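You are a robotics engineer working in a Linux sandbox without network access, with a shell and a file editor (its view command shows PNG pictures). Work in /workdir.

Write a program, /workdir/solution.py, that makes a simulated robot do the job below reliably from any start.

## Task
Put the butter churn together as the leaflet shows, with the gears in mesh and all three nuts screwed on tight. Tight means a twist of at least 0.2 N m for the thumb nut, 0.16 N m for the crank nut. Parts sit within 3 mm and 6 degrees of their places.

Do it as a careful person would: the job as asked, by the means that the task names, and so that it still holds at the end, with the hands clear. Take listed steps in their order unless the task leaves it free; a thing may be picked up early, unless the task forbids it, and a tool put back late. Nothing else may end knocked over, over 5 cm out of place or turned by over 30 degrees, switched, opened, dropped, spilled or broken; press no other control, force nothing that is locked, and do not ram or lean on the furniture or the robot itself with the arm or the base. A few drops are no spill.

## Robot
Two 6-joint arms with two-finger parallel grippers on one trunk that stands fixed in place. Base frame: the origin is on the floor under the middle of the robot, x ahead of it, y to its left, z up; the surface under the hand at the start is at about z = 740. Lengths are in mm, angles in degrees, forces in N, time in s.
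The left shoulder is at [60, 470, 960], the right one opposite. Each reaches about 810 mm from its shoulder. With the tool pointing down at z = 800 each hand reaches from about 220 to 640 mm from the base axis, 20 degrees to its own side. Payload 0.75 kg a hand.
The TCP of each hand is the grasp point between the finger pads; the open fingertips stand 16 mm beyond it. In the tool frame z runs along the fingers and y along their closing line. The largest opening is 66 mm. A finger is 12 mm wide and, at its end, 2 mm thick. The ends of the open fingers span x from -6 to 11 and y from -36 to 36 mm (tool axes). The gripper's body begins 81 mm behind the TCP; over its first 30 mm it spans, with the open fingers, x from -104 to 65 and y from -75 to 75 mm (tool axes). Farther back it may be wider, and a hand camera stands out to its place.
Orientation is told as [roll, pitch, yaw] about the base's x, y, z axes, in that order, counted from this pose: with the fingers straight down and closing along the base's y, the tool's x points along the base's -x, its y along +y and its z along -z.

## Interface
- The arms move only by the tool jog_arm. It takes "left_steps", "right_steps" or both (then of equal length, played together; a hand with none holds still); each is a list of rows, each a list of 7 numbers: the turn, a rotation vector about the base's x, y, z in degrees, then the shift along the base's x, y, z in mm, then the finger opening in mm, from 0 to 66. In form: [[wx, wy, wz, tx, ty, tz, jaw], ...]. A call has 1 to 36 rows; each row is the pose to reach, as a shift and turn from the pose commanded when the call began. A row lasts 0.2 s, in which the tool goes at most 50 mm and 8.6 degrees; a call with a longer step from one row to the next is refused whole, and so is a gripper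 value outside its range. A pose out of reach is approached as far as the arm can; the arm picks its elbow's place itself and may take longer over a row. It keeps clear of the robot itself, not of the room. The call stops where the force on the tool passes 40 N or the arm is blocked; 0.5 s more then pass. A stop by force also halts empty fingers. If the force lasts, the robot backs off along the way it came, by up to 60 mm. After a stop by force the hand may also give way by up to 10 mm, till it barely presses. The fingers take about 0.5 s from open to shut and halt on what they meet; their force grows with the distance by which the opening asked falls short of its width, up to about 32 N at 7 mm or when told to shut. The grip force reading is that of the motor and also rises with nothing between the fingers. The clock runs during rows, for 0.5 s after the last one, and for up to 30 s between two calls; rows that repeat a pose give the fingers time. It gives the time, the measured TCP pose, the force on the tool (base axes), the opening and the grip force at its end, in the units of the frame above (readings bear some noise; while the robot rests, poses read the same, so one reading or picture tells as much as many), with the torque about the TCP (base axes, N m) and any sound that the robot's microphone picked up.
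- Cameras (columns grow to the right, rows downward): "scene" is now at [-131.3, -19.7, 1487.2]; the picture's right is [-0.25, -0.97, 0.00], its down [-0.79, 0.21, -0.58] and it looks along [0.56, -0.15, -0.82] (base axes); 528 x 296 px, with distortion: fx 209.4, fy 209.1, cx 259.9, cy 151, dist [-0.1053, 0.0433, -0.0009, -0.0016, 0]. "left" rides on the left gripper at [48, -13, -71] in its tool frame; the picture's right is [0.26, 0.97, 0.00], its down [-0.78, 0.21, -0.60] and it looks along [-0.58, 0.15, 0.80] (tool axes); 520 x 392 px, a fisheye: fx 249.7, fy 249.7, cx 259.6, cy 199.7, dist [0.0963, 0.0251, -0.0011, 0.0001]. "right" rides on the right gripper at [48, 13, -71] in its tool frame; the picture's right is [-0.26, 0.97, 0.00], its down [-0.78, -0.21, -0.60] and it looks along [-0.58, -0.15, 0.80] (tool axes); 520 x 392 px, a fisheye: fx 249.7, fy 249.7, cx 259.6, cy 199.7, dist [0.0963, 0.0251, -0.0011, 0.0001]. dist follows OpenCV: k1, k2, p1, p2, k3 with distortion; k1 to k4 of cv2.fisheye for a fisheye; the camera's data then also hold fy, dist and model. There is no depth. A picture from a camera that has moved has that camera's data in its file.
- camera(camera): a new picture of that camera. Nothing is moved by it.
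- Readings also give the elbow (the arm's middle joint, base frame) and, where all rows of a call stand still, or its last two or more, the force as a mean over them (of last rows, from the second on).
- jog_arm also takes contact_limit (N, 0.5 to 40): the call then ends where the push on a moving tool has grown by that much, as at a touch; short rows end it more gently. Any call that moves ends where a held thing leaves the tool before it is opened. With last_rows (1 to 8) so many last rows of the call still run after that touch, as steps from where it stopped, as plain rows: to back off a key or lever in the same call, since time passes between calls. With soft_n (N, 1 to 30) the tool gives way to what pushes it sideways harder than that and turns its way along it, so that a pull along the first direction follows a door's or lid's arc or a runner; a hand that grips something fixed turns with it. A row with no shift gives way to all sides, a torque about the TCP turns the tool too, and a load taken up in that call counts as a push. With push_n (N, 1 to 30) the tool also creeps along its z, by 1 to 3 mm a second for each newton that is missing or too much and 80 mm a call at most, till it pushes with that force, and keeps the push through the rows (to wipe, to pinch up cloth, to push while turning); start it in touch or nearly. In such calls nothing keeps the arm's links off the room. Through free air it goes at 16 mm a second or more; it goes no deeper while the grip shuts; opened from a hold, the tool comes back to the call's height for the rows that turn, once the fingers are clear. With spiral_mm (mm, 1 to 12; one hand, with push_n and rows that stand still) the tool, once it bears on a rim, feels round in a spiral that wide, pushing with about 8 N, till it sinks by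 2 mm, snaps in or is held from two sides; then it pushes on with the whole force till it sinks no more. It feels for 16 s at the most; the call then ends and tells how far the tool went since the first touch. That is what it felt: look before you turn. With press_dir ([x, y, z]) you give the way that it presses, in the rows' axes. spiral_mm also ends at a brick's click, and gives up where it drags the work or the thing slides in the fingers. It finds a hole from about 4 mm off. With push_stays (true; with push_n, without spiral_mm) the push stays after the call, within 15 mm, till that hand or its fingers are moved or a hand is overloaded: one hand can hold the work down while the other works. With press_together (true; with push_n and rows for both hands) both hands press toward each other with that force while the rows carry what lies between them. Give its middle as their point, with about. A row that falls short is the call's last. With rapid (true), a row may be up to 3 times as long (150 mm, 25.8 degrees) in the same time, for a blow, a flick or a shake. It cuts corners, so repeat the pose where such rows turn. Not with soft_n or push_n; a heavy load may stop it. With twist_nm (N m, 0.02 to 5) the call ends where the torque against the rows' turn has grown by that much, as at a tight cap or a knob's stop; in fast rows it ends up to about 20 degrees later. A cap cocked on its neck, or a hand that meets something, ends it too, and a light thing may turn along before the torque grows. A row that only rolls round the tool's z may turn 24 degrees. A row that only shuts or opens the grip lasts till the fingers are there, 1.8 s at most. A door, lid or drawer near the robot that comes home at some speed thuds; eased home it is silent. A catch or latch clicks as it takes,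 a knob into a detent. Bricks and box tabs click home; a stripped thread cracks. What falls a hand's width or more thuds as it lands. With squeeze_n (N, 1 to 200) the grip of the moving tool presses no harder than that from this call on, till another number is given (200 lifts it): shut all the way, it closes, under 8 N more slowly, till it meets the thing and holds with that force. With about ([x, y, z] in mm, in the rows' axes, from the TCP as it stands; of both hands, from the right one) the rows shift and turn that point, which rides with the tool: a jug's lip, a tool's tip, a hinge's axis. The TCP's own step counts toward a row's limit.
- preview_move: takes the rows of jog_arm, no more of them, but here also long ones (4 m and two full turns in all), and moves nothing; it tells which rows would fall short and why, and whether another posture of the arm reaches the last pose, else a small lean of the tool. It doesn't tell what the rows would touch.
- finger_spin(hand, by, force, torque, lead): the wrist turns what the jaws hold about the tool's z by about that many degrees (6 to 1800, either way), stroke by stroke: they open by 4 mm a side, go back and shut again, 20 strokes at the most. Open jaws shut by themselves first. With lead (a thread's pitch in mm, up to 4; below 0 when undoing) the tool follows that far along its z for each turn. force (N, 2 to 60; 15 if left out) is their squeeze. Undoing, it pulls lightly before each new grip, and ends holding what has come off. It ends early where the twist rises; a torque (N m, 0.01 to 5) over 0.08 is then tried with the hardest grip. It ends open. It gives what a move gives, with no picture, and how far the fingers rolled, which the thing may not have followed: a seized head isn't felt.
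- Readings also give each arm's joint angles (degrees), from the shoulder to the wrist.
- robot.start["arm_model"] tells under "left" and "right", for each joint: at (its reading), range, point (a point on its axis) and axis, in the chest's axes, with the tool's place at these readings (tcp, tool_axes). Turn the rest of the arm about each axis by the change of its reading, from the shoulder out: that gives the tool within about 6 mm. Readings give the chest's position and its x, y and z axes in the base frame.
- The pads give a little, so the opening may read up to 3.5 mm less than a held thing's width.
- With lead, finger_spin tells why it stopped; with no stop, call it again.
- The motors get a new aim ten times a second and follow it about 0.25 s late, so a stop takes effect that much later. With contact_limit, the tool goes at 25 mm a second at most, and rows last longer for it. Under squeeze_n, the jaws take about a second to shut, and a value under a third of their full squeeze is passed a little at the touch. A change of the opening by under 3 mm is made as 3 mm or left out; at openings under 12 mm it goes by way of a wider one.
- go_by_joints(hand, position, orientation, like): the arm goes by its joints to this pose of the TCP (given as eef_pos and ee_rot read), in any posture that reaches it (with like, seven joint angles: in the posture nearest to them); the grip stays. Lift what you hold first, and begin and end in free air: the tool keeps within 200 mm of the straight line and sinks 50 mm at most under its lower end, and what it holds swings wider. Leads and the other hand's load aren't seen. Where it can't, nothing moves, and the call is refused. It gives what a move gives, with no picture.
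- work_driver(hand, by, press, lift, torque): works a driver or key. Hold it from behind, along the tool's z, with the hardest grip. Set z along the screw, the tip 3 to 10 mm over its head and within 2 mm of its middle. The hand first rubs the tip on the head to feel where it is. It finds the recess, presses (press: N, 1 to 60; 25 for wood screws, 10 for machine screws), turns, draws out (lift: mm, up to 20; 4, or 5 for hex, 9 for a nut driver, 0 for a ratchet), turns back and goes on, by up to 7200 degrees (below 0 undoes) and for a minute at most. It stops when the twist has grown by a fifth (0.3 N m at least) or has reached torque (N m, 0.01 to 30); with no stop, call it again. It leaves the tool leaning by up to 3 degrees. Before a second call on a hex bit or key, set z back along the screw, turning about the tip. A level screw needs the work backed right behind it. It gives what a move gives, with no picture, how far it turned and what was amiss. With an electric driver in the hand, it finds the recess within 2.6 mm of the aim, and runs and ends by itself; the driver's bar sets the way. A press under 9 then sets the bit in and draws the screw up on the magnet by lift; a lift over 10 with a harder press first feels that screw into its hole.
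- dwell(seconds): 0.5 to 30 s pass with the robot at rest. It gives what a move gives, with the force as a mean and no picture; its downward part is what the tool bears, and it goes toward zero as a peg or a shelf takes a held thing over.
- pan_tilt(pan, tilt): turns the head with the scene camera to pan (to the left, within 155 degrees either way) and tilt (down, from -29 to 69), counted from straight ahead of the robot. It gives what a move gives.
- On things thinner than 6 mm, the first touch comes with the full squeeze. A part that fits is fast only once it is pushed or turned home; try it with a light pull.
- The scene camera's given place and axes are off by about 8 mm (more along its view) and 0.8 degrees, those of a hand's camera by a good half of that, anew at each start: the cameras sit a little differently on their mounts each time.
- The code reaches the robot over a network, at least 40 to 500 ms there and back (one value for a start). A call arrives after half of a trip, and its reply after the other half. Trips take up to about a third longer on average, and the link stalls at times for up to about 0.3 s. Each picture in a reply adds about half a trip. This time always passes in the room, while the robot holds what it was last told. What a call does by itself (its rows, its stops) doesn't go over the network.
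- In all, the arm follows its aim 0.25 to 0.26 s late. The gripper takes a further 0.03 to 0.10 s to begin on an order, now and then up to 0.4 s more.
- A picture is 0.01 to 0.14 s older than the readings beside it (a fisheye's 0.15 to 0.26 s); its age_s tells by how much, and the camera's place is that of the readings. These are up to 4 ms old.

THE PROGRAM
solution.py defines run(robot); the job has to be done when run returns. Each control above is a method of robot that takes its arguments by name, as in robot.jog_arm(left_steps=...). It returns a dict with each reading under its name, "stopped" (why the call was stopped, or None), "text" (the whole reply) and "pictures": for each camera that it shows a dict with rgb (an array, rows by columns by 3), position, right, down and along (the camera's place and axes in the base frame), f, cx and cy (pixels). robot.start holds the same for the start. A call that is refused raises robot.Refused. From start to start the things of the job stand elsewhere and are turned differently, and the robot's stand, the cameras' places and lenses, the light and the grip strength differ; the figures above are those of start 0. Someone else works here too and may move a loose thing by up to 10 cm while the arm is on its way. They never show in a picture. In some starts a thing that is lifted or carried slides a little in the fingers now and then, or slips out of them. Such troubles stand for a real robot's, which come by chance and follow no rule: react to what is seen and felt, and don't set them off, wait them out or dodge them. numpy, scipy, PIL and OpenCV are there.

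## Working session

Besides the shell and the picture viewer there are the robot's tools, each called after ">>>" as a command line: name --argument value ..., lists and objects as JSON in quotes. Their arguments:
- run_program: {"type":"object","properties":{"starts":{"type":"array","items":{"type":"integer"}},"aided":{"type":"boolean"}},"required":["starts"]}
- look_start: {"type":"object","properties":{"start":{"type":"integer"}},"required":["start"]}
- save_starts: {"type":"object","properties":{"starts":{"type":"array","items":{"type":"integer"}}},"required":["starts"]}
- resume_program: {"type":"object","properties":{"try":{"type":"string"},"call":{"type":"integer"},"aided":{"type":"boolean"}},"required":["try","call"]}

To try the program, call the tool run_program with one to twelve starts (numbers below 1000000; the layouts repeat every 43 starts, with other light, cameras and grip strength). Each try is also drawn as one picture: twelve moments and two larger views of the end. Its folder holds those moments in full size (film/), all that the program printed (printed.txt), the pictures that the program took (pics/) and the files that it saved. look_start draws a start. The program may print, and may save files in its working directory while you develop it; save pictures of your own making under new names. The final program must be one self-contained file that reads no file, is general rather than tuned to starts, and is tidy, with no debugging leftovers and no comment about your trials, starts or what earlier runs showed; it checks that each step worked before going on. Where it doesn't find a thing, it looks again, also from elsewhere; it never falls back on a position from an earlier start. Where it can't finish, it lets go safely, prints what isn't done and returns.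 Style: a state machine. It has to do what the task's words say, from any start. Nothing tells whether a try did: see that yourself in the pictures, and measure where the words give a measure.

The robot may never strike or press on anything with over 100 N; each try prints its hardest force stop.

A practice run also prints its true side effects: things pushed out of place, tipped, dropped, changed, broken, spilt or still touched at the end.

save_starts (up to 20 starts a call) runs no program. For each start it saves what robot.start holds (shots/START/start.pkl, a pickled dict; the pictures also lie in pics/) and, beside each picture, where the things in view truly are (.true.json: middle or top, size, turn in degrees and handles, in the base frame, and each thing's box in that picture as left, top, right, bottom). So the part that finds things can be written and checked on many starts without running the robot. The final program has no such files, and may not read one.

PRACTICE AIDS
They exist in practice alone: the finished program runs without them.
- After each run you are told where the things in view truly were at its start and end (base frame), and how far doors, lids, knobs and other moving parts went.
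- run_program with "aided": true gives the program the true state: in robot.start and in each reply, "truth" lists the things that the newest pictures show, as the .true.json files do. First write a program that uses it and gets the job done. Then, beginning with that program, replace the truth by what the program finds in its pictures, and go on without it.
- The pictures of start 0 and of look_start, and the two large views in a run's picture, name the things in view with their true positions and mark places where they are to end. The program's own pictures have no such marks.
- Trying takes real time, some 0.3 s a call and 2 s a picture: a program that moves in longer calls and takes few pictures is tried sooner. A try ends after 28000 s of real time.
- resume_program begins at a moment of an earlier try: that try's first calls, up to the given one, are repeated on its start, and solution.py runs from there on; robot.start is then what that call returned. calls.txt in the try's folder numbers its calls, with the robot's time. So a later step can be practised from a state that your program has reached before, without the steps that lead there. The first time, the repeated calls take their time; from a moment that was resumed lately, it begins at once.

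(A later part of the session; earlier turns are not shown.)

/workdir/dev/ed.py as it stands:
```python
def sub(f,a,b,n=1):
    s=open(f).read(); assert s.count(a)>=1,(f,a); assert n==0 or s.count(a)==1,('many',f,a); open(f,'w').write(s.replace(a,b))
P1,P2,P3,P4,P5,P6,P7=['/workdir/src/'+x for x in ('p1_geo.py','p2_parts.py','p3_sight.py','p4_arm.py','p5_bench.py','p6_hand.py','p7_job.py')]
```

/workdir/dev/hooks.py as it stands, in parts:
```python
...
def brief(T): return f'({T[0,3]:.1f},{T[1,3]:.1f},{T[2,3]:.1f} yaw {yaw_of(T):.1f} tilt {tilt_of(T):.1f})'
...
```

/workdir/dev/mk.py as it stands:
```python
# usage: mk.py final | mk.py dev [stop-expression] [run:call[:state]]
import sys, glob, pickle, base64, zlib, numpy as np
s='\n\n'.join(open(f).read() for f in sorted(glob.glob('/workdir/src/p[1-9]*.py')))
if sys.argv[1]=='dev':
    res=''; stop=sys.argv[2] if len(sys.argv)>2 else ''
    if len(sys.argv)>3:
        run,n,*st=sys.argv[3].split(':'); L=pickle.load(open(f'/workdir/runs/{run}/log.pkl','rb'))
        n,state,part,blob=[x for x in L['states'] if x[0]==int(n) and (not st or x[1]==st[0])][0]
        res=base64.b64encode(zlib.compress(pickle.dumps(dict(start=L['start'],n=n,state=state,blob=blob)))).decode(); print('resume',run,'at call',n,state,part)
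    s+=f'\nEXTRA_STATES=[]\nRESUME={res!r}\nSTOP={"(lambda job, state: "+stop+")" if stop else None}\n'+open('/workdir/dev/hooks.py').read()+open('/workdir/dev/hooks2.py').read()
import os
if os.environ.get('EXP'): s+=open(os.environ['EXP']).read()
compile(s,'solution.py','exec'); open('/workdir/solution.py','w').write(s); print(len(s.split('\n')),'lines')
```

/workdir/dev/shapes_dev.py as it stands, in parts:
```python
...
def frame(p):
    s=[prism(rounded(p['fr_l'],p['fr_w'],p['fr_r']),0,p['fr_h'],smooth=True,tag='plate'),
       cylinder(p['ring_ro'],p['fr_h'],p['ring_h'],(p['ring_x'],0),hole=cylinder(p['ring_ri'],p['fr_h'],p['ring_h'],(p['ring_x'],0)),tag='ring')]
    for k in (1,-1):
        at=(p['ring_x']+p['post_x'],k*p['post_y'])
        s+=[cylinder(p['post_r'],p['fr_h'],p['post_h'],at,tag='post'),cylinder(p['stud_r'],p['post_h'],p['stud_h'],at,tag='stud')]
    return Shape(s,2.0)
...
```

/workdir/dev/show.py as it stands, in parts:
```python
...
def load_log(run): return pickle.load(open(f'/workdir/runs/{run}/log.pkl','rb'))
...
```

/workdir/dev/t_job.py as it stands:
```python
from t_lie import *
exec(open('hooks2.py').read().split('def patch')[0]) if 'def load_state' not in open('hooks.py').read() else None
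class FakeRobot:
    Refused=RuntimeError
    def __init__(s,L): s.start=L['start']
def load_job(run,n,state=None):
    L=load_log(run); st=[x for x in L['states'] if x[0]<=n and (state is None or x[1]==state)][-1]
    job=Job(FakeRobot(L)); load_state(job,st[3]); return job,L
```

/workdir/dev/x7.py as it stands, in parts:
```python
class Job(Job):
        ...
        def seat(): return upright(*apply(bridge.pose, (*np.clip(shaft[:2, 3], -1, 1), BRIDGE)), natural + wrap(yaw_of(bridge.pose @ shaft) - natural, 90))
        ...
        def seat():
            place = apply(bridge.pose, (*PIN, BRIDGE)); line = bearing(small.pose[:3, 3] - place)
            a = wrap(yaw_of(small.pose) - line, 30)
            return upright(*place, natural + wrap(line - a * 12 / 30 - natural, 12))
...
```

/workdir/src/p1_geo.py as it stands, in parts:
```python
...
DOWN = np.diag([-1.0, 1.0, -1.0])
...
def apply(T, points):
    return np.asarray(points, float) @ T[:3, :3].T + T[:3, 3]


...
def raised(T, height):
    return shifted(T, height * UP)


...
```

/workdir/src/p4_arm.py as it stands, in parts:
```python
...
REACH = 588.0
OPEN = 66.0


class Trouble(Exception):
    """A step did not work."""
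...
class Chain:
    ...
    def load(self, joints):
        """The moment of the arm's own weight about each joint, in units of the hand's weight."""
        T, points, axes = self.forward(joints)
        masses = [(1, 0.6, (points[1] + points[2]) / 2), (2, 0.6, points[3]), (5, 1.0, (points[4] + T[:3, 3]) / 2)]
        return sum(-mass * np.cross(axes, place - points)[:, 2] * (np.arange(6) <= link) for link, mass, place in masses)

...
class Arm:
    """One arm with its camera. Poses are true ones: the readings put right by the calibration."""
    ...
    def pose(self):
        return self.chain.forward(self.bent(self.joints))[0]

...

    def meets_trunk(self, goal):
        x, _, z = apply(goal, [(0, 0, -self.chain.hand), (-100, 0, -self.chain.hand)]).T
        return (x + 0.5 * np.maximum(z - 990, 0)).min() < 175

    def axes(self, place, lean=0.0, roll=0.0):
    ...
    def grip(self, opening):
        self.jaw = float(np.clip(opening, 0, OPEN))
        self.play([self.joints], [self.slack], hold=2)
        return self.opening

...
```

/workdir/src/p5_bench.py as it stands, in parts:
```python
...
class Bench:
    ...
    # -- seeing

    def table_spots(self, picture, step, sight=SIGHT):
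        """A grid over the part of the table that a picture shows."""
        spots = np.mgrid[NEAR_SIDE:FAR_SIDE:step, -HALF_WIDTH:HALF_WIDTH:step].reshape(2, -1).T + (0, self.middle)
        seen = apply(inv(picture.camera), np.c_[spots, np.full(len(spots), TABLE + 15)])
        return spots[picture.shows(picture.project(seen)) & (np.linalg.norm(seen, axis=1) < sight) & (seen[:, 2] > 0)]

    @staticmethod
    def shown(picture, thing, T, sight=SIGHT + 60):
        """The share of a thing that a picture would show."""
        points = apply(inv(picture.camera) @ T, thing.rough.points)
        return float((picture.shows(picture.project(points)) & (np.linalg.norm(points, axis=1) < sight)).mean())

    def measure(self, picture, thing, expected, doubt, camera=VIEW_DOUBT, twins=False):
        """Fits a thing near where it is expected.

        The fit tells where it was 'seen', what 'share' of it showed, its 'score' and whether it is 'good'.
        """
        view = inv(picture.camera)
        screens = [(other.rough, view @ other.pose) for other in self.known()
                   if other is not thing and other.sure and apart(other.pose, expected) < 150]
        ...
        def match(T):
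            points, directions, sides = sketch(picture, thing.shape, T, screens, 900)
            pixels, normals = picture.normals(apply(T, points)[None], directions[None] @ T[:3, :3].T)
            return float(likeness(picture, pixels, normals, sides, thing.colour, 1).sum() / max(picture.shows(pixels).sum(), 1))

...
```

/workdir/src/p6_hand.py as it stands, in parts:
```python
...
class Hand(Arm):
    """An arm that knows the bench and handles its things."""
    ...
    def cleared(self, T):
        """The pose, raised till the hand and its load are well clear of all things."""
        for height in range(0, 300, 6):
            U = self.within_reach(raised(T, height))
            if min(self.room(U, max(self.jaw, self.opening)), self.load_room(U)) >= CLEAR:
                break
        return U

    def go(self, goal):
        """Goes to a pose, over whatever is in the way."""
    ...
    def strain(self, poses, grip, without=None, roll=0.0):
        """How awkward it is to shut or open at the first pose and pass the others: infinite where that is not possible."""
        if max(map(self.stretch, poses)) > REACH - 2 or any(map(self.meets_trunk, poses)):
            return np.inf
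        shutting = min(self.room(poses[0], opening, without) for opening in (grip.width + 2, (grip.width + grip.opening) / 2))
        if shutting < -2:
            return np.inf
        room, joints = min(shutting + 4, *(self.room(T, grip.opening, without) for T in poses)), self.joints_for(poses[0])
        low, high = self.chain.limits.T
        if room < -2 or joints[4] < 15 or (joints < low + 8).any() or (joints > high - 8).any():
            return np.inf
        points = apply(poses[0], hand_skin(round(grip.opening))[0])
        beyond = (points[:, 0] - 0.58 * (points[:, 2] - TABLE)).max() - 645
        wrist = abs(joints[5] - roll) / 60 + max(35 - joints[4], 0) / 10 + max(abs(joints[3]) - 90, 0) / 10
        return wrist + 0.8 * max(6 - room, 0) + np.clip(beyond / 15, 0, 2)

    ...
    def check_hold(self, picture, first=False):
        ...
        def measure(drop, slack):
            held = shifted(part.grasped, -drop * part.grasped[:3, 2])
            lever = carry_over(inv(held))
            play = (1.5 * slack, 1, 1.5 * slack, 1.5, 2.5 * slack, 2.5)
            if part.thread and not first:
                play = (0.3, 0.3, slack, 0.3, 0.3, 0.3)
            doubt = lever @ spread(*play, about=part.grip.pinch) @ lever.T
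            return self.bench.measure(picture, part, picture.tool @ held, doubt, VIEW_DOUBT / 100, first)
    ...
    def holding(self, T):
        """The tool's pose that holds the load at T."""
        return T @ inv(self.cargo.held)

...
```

```bash
cd /workdir/dev; grep -A3 "^== 587 pick" ../runs/046_start70/out.txt | cut -c1-160; cat > t_trunk.py <<'EOF'
from t_job import *
import glob
def T_of(r,s): return pose(r[s+'_eef_pos'],Rotation.from_euler('xyz',r[s+'_ee_rot'],degrees=True).as_matrix()@DOWN)
rows=[]
for d in sorted(glob.glob('../runs/0[234]*_start*')):
    if not os.path.exists(d+'/log.pkl'): continue
    try: L=load_log(os.path.basename(d))
    except Exception: continue
    for e in L['log']:
        r=e['rep']
        if e['name']!='jog_arm': continue
        for s in ('left','right'):
            if s+'_steps' in e['kw']:
                T=T_of(r,s); bad='would meet the robot' in r['text']
                rows.append((os.path.basename(d),e['n'],s,bad,T,r[s+'_joint angles']))
pickle.dump(rows,open('trunk.pkl','wb'))
def pts(T): return apply(T,[(0,0,-200),(0,75,-96),(0,-75,-96),(-104,0,-110),(65,0,-80)])
for d,n,s,bad,T,j in rows:
    if bad: print('BAD',d,n,s,pts(T)[:,[0,2]].round().astype(int).tolist(),T[:3,3].round(),np.round(j))
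ok=[x for x in rows if not x[3]]
for k in range(5):
    seen=set()
    for d,n,s,bad,T,j in sorted(ok,key=lambda x:pts(x[4])[k,0]+0.5*max(pts(x[4])[k,2]-990,0)):
        if d not in seen:
            seen.add(d); print('ok',k,d,n,s,pts(T)[k].round(),T[:3,3].round(),np.round(j))
            if len(seen)==3: break
EOF
python3 t_trunk.py | cut -c1-220
```

```text
== 587 pick crank t=1053.6 real=1461
  grasp right crank at [ 253. -263.  740.] cost 2.0 lean 0 tip 0.7 open 46 world 0 j [ -2.  28. -77.] room 29.0 stretch 284
  589 see crank 0.71/312/1.49 by [-1.  -0.3  0.4 -0.1  0.   0. ] err [6.4 1.5 0.4] 0.3
  591 see crank 0.61/331/1.35 by [-0.5 -0.2  0.8 -0.1  0.   0.1] err [6.  2.  1.3] 0.4
BAD 039_start59 556 right [[158, 984], [148, 906], [253, 899], [134, 850], [245, 929]] [ 240. -237.  826.] [ 73.  20.   0. 123. -35.  64. -40.]
BAD 039_start59 560 right [[157, 982], [147, 903], [253, 897], [135, 847], [244, 928]] [ 240. -236.  825.] [ 73.  20.   0. 123. -36.  64. -39.]
BAD 039_start59 564 right [[158, 983], [148, 904], [254, 898], [135, 849], [245, 928]] [ 241. -235.  826.] [ 73.  20.   0. 123. -36.  64. -39.]
BAD 042_start16 230 right [[223, 970], [194, 883], [311, 877], [190, 840], [293, 899]] [ 280. -218.  797.] [ 64.  26.   0. 115. -31.  59. -44.]
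BAD 042_start16 323 right [[215, 976], [197, 895], [309, 889], [190, 843], [295, 916]] [ 288. -218.  814.] [ 66.  25.   0. 114. -36.  63. -44.]
BAD 043_start16 667 left [[191, 1025], [163, 946], [229, 906], [288, 959], [138, 899]] [200. 328. 836.] [ 58.  -0.   0. 142. -15.  54.  94.]
BAD 043_start16 681 left [[185, 1023], [163, 944], [225, 905], [287, 960], [136, 896]] [202. 339. 834.] [ 57.  -2.   0. 144. -18.  52.  94.]
BAD 043_start16 695 left [[186, 1024], [160, 945], [227, 906], [286, 960], [137, 897]] [201. 337. 835.] [ 58.  -1.   0. 144. -17.  53.  96.]
BAD 043_start16 709 left [[194, 1025], [164, 946], [232, 906], [290, 957], [141, 899]] [202. 334. 835.] [ 56.  -1.   0. 143. -15.  53.  93.]
BAD 046_start70 579 right [[250, 960], [175, 856], [324, 856], [266, 865], [239, 843]] [ 249. -262.  760.] [ 49.  18.   0. 134.  -3.  30. -30.]
ok 0 039_start59 562 right [ 158. -144.  995.] [ 241. -234.  837.] [ 73.  18.   0. 122. -35.  66. -40.]
ok 0 043_start16 717 right [ 163.   94. 1004.] [181. 223. 853.] [80. 56.  0. 48.  2. 35. -2.]
ok 0 028_start6 89 left [ 155.   68. 1024.] [270.  16. 869.] [ 77.  24.   0. 104. -54.  39.  88.]
ok 1 043_start16 764 right [ 98. 170. 952.] [180. 217. 875.] [80. 54.  0. 46.  3. 41. -2.]
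ok 1 042_start16 555 right [ 98. 172. 951.] [180. 219. 874.] [80. 55.  0. 46.  3. 41. -2.]
ok 1 026_start1 88 right [ 132. -183. 1013.] [ 222. -177.  931.] [ 62. -13.   0. 134.  -2.  33.  -4.]
ok 2 031_start13 135 left [139. -37. 994.] [234. -45. 918.] [ 75.  28.   0.  80. -12.  54.   3.]
ok 2 046_start68 142 left [141. -45. 981.] [234. -60. 903.] [74. 29.  0. 82. -9. 46.  2.]
ok 2 036_start87 142 left [147. -34. 985.] [229. -45. 896.] [72. 29.  0. 83.  0. 49. -4.]
ok 3 035_start57 669 right [ 116.   30. 1017.] [236. -19. 940.] [ 75.  30.   0.  72. -16.  83. -82.]
ok 3 039_start59 555 right [ 134. -130.  938.] [ 240. -235.  914.] [ 73.   7.   0. 119. -32.  78. -50.]
ok 3 035_start46 600 right [ 147. -143.  995.] [240. -39. 934.] [  71.   12.    0.  102.  -13.   45. -150.]
ok 4 043_start16 768 right [ 73. 118. 986.] [134. 188. 941.] [84. 45.  0. 49. -1. 52. 54.]
ok 4 042_start16 572 right [ 82. 121. 985.] [144. 188. 937.] [83. 47.  0. 46. -0. 56. 54.]
ok 4 028_start3 230 right [ 159.  -19. 1005.] [244. -36. 949.] [ 75.  24.   0.  80. -19.  77.  89.]
```

```bash
cd /workdir/dev; cat > t_slid.py <<'EOF'
import re,glob,collections
for d in sorted(glob.glob('../runs/03[0-6]_start*')+glob.glob('../runs/04[456]_start*')):
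    G=collections.OrderedDict()
    for l in open(d+'/out.txt'):
        m=re.match(r'\s+(\d+) see (.*?)\* ([\d.]+)/(\d+)/([\d.]+)(?: BAD)? by \[(.*?)\](?: err \[(.*?)\])?',l)
        if m: G.setdefault((m[1],m[2]),[]).append((float(m[3]),int(m[4]),float(m[5]),' '.join(m[6].split()),' '.join((m[7] or '').split())))
    for (n,p),F in G.items():
        if len(F)>1:
            b=max(F[1:],key=lambda f:f[2])
            if b[2]>1.08*F[0][2]: print(d[8:],n,p[:12],F[0][:3],F[0][4],'->',b[:3],b[3],'|',b[4])
EOF
python3 t_slid.py | cut -c1-190; rm -f ../pics/m.png; python3 show.py 046_start72 2 500 577z 577zr
```

```text
031_start13 122 jar (0.52, 296, 0.95) 0.5 -2.6 27.9 -> (0.79, 321, 1.41) -2.5 -6.9 -5.2 -3.9 0.7 -1.4 | 0.6 -3.5 7.2
031_start16 397 second thumb (0.64, 142, 0.0) -2.2 -0.5 0.9 -> (0.65, 142, 1.85) 1.1 0.5 7.5 1.1 1.3 -0. | -2.1 -0.5 0.9
031_start18 584 crank nut (0.8, 137, 1.42) 1.4 -1. 2.7 -> (0.66, 213, 1.55) -3.8 -1.2 -23.3 2. -6.2 0.1 | 3.6 2.1 -28.
031_start18 591 crank nut (0.72, 141, 1.29) 2.2 -1.8 1.1 -> (0.6, 166, 1.71) -2.5 1.5 -6. 5.7 -19.5 0.4 | 4.2 -1.8 -4.8
031_start43 356 second thumb (0.67, 118, 1.75) -6.4 1.5 1.7 -> (0.73, 118, 1.91) -0.1 -0.4 -0.5 -1.1 1.3 -0. | -5.7 1.9 1.9
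031_start44 688 crank nut (0.66, 139, 1.36) 6.4 8.1 2.1 -> (0.64, 201, 1.67) -6. -2.2 -7.5 2.3 -2.2 -0.2 | 11.8 6.1 -13.
031_start49 575 crank nut (0.62, 141, 1.36) 1.5 0.5 1.6 -> (0.6, 220, 1.65) -7.6 -0.7 -25.1 -1. 3.7 0. | 8.6 -1.3 -31.2
034_start48 578 crank nut (0.86, 140, 2.58) -4.1 -3.5 2.1 -> (0.99, 144, 3.19) 0.6 2.6 1.2 19.1 -6.3 -0.1 | -3.6 -1.3 3.7
035_start46 589 crank nut (0.54, 139, 0.0) 2.4 -2. -0.4 -> (0.72, 128, 1.4) 2.5 2.2 8.8 10.9 -24.2 0.6 | 0.9 -4.8 2.6
035_start51 585 crank nut (0.62, 138, 1.46) -1.7 1.3 1.6 -> (0.62, 208, 1.71) -4.7 -0.5 -24.9 3.1 -8.1 -0.1 | 1.8 -0.1 -31.
035_start57 653 crank nut (0.73, 139, 1.55) 0.7 -3.3 1.5 -> (0.87, 143, 1.99) 1.6 0.9 2.3 8.2 -19.7 -0.7 | -1. -2.6 3.7
035_start57 662 crank nut (0.73, 142, 1.56) 0.8 -4. 8.6 -> (0.73, 131, 1.85) -3.4 -1.4 4.7 -5.9 11.7 0.2 | 4.2 -5.6 13.4
035_start57 666 crank nut (0.57, 129, 1.36) 4.8 -4.9 12.9 -> (0.63, 134, 1.68) 0.2 0.5 9.6 4.9 -9.5 0.3 | 3.6 -4.9 14.9
035_start58 569 crank nut (0.6, 135, 1.37) 0.9 -3.9 2.6 -> (0.6, 136, 1.56) 2.9 0.3 7.8 2. -24.9 1.3 | -1. -1.4 3.3
036_start61 597 crank nut (0.61, 149, 1.07) -1.6 -3.8 -1.8 -> (0.62, 213, 1.37) -7.5 -1.2 -22.4 0. -0. 0. | 6.5 1.7 -27.9
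036_start91 121 jar (0.38, 312, 0.0) -0.7 -0.3 33.7 -> (0.76, 343, 1.36) -0.9 -5.1 -11.1 -1.8 3.6 -0.3 | -2.9 -1.1 7.5
044_start20 650 crank nut (0.73, 139, 1.34) 2.5 2.9 0.5 -> (0.81, 59, 1.56) -0.6 -2.7 -14. -0.1 -0. -0.1 | 5.1 3.1 -20.7
046_start72 577 crank nut (0.96, 135, 2.57) -3.3 0.5 2.2 -> (0.98, 132, 3.1) 3.2 0.4 1.4 -0.6 -22.8 -0.6 | -0.7 1. 3.7
046_start72 600 crank nut (0.99, 134, 2.65) -3. -0.4 2.7 -> (0.98, 134, 3.09) 3. 0.7 1.2 2.1 -22.1 -1.5 | -0.4 0.2 4.1
```

View /workdir/pics/m.png

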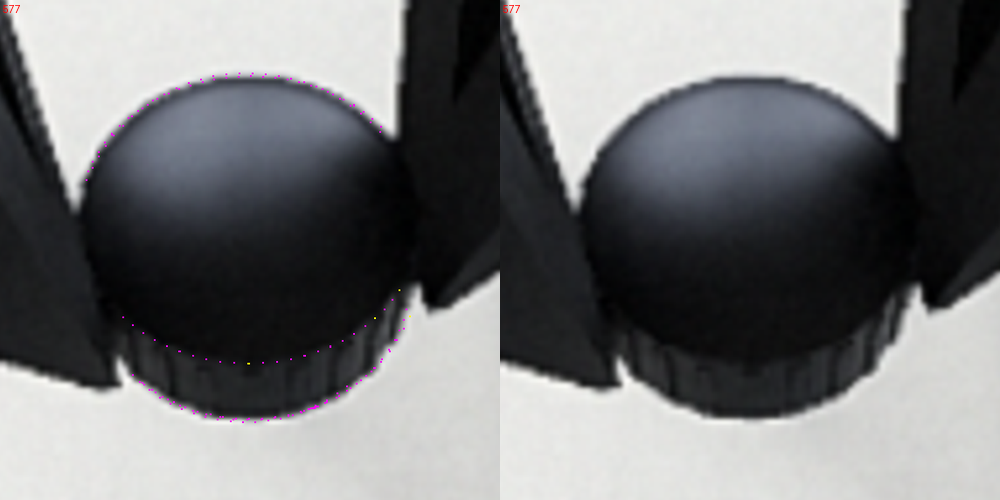

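```bash
cd /workdir/dev; cat > t_trunk2.py <<'EOF'
from t_job import *
rows=pickle.load(open('trunk.pkl','rb'))
def val(T):
    x,_,z=apply(T,[(0,75,-96),(0,-75,-96),(-104,0,-110),(65,0,-80)]).T
    return x+np.maximum(z-890,0)
seen={}
for d,n,s,bad,T,j in rows:
    v=val(T)
    if v.min()<215:
        k=(d,bad,n//40)
        if k not in seen or v.min()<seen[k][0]: seen[k]=(v.min(),v.argmin(),n,s,T[:3,3].round())
for k,v in sorted(seen.items(),key=lambda kv:kv[1][0]): print(k[0],k[1],'%.0f'%v[0],*v[1:])
EOF
python3 t_trunk2.py | head -50
```

```text
039_start59 True 134 2 556 right [ 240. -237.  826.]
039_start59 True 135 2 560 right [ 240. -236.  825.]
039_start59 False 135 2 562 right [ 241. -234.  837.]
039_start59 False 135 2 558 right [ 241. -236.  838.]
043_start16 False 136 0 717 right [181. 223. 853.]
043_start16 True 142 3 681 left [202. 339. 834.]
043_start16 False 146 0 675 right [184. 220. 859.]
043_start16 True 148 3 667 left [200. 328. 836.]
043_start16 False 152 3 721 right [135. 197. 923.]
042_start16 False 159 0 555 right [180. 219. 874.]
043_start16 False 160 0 764 right [180. 217. 875.]
042_start16 False 164 0 568 right [193. 212. 867.]
046_start70 False 175 0 576 right [ 248. -266.  785.]
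044_start27 False 175 0 568 right [ 249. -265.  783.]
046_start70 True 175 0 579 right [ 249. -262.  760.]
035_start58 False 176 3 617 right [ 259. -209.  762.]
046_start68 False 178 1 139 left [238. -76. 843.]
028_start6 False 180 3 89 left [270.  16. 869.]
031_start49 False 181 3 93 left [266.  18. 873.]
046_start70 False 185 2 602 right [ 246. -264.  759.]
044_start25 False 185 1 134 left [243. -72. 844.]
042_start16 False 186 2 232 right [ 277. -215.  815.]
028_start6 False 187 1 143 left [241. -83. 840.]
023_start0 False 188 0 486 right [ 261. -432.  761.]
042_start16 False 190 2 325 right [ 289. -218.  825.]
042_start16 True 190 2 323 right [ 288. -218.  814.]
026_start15 False 190 1 149 left [250. -81. 842.]
028_start10 False 190 1 123 left [243. -66. 835.]
035_start58 False 190 1 138 left [246. -80. 842.]
042_start16 True 190 2 230 right [ 280. -218.  797.]
031_start49 False 191 1 153 left [240. -81. 840.]
036_start58 False 192 1 129 left [249. -83. 840.]
031_start15 False 193 1 150 left [254. -84. 840.]
036_start87 False 193 1 139 left [234. -61. 841.]
031_start18 False 194 1 131 left [241. -57. 838.]
028_start4 False 194 1 129 left [242. -68. 841.]
035_start56 False 194 1 134 left [243. -56. 838.]
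034_start7 False 194 1 124 left [241. -67. 840.]
031_start44 False 195 1 150 left [243. -73. 833.]
036_start61 False 196 1 135 left [245. -59. 838.]
034_start47 False 197 3 93 left [275.   7. 878.]
034_start16 False 197 1 137 left [246. -59. 842.]
034_start13 False 197 1 126 left [245. -61. 837.]
035_start57 False 197 0 613 right [ 272. -252.  763.]
035_start51 False 197 1 126 left [240. -73. 846.]
031_start14 False 197 0 584 right [ 272. -250.  758.]
044_start24 False 197 3 95 right [ 276. -117.  877.]
034_start51 False 198 1 126 left [243. -72. 844.]
035_start51 False 198 3 69 left [272.   6. 876.]
044_start26 False 198 3 79 left [279.  34. 870.]
```

```bash
cd /workdir/dev; cat > e.py <<'EOF'
from ed import *
sub(P4, '''    def meets_trunk(self, goal):
        x, _, z = apply(goal, [(0, 0, -self.chain.hand), (-100, 0, -self.chain.hand)]).T
        return (x + 0.5 * np.maximum(z - 990, 0)).min() < 175
''', '''    @staticmethod
    def trunk_room(goal):
        """How far the wrist and the gripper's body stay ahead of the robot's trunk, or above it."""
        x, _, z = apply(goal, BULGES).T
        return (x + 1.5 * np.maximum(z - TRUNK_TOP, 0)).min() - TRUNK_FRONT
''')
sub(P4, '''OPEN = 66.0
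''', '''OPEN = 66.0
BULGES = [(0, 75, -96), (0, -75, -96), (-104, 0, -110), (65, 0, -80), (0, 0, -200)]
TRUNK_FRONT, TRUNK_TOP = 155.0, 860.0
''')
sub(P6, '''        if max(map(self.stretch, poses)) > REACH - 2 or any(map(self.meets_trunk, poses)):
''', '''        trunk = min(map(self.trunk_room, poses))
        if max(map(self.stretch, poses)) > REACH - 2 or trunk < 0:
''')
sub(P6, '''+ np.clip(beyond / 15, 0, 2)''', '''+ np.clip(beyond / 15, 0, 2) + max(45 - trunk, 0) / 15''')
sub(P6, '''            play = (1.5 * slack, 1, 1.5 * slack, 1.5, 2.5 * slack, 2.5)
''', '''            play = (1.5 * slack, 1, 1.5 * slack, 1.5, 2.5 * (1 if part.thread else slack), 2.5)
''')
EOF
python3 e.py; python3 mk.py dev >/dev/null; cat lib.py | head; python3 - <<'EOF'
from t_job import *
rows=pickle.load(open('trunk.pkl','rb'))
seen={}
for d,n,s,bad,T,j in rows:
    v=Arm.trunk_room(T)
    if v<45 or bad:
        k=(d,bad,n//60)
        if k not in seen or v<seen[k][0]: seen[k]=(v,n,s,T[:3,3].round())
for k,v in sorted(seen.items(),key=lambda kv:kv[1][0]): print(k[0],k[1],'%.0f'%v[0],*v[1:])
EOF
```

```text
# dev: loads the source modules into one namespace
import glob, pickle, os, sys, json
for _f in sorted(glob.glob('/workdir/src/p[1-9]*.py')): exec(compile(open(_f).read(), _f, 'exec'))
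from PIL import Image, ImageDraw
np.set_printoptions(suppress=True, linewidth=200, precision=2)
def draw(pic, items, sc=2, box=None):
    im = Image.fromarray(pic.rgb).resize((pic.size[0]*sc, pic.size[1]*sc), Image.BICUBIC); d = ImageDraw.Draw(im)
    for uv, col in items:
        for u, v in (uv+.5)*sc-.5: d.rectangle((u-.5, v-.5, u+.5, v+.5), fill=col)
    if box is not None: im = im.crop([int(x*sc) for x in box])
039_start59 True -21 556 right [ 240. -237.  826.]
039_start59 False -20 562 right [ 241. -234.  837.]
046_start70 True 20 579 right [ 249. -262.  760.]
046_start70 False 21 578 right [ 249. -262.  763.]
035_start58 False 21 617 right [ 259. -209.  762.]
044_start27 False 22 570 right [ 250. -261.  762.]
043_start16 False 26 689 right [187. 228. 852.]
042_start16 False 31 232 right [ 277. -215.  815.]
046_start70 False 32 600 right [ 246. -264.  759.]
023_start0 False 33 486 right [ 261. -432.  761.]
042_start16 False 35 325 right [ 289. -218.  825.]
042_start16 True 35 323 right [ 288. -218.  814.]
042_start16 True 35 230 right [ 280. -218.  797.]
043_start16 True 36 681 left [202. 339. 834.]
035_start57 False 42 613 right [ 272. -252.  763.]
031_start14 False 42 584 right [ 272. -250.  758.]
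042_start16 False 44 242 right [ 308. -208.  801.]
043_start16 False 45 256 right [ 306. -209.  804.]
```

```bash
cd /workdir/dev; cat x_drop.py; grep -h "slipped" ../runs/0[234]*/printed.txt | sed 's/ out of.*//' | sort | uniq -c; grep -n "^== .* \(pick\|put_on\|set_aside\|aim\) \(paddle\|lid\|jar\)" ../runs/046_start68/out.txt
```

```text
TODO = []
def _choose(self):
    if not self.bench.frame.sure: return self.locate
    if not self.surveys:
        self.part = self.bench.parts[0]; TODO[:] = ['first thumb nut', 'second thumb nut', 'small gear', 'crank nut']; return self.survey
    if not TODO:
        hand = self.use('right')
        for y in (-250, -50): hand.view((380, y, TABLE), 330)
        self.part = None; return self.report
    self.part = self.bench.named[TODO[0]]; return self.find
Job.choose = _choose
def _drop(self):
    hand, part = self.hand, self.part; TODO.pop(0); k = len(TODO)
    rnd = np.random.default_rng(int(abs(hand.errors.sum()) * 1e6) + k)
    place = np.array([335.0, -290 + 85 * k, TABLE + 170])
    hand.go(pose(place, hand.axes(place, rnd.uniform(25, 50), 0)))
    hand.cargo = None; part.held = None; part.pose = upright(*place[:2], TABLE); part.sure = False
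    hand.grip(50); hand.robot.dwell(seconds=2)
    hand.view((*place[:2], TABLE), 250); print('landed', part.name, told(DEV['tap'].truth, part.name))
    return self.choose
Job.set_aside = Job.put_on = _drop
      2 pick: the bridge slipped
      2 pick: the first thumb nut slipped
      3 pick: the jar slipped
      1 pick: the large gear slipped
      2 pick: the lid slipped
      1 pick: the second thumb nut slipped
      2 pick: the small gear slipped
      3 put_on: the lid slipped
      1 put_on: the paddle slipped
      1 put_on: the second thumb nut slipped
      1 put_on: the small gear slipped
      1 set_aside: the small gear slipped
35:== 109 aim jar t=216.0 real=697
40:== 114 pick jar t=227.1 real=704
51:== 127 put_on jar t=241.7 real=718
63:== 143 aim paddle t=263.5 real=737
68:== 147 pick paddle t=270.7 real=743
81:== 161 put_on paddle t=286.5 real=758
95:== 181 aim lid t=316.5 real=781
100:== 185 pick lid t=323.2 real=787
108:== 197 put_on lid t=337.2 real=800
```

```bash
cd /workdir/dev; cat > x_slip.py <<'EOF'

VICTIMS = {}
_hover = Hand.hover
def _hover2(self, seat):
    part = self.cargo
    if 'rnd' not in VICTIMS:
        rnd = VICTIMS['rnd'] = np.random.default_rng(int(abs(self.errors.sum()) * 1e6))
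        names = [p.name for p in self.bench.parts[1:]]
        VICTIMS['names'] = list(rnd.choice(names, 3, replace=False, p=np.array([2, 2, 1.5, .5, .5, 1, 1.5, 1.5, 2]) / 12.5))
    if part.name in VICTIMS['names']:
        VICTIMS['names'].remove(part.name); f = VICTIMS['rnd'].uniform(0.05, 1.0)
        door = self.cleared(self.holding(raised(self.bench.frame.pose @ seat, part.seat.entry + 24)))
        way = self.way(door); self.go(self.cleared(way[int(f * (len(way) - 1))]))
        at = self.pose @ part.held
        self.cargo = None; self.grip(self.opening + 14); self.robot.dwell(seconds=1.5); self.cargo = part
        print('INJECT', part.name, 'f %.2f' % f, brief(at)); self.grip(0)
        raise Trouble('injected but still held')
    return _hover(self, seat)
Hand.hover = _hover2
EOF
EXP=x_slip.py python3 mk.py dev
```

```text
2348 lines
```

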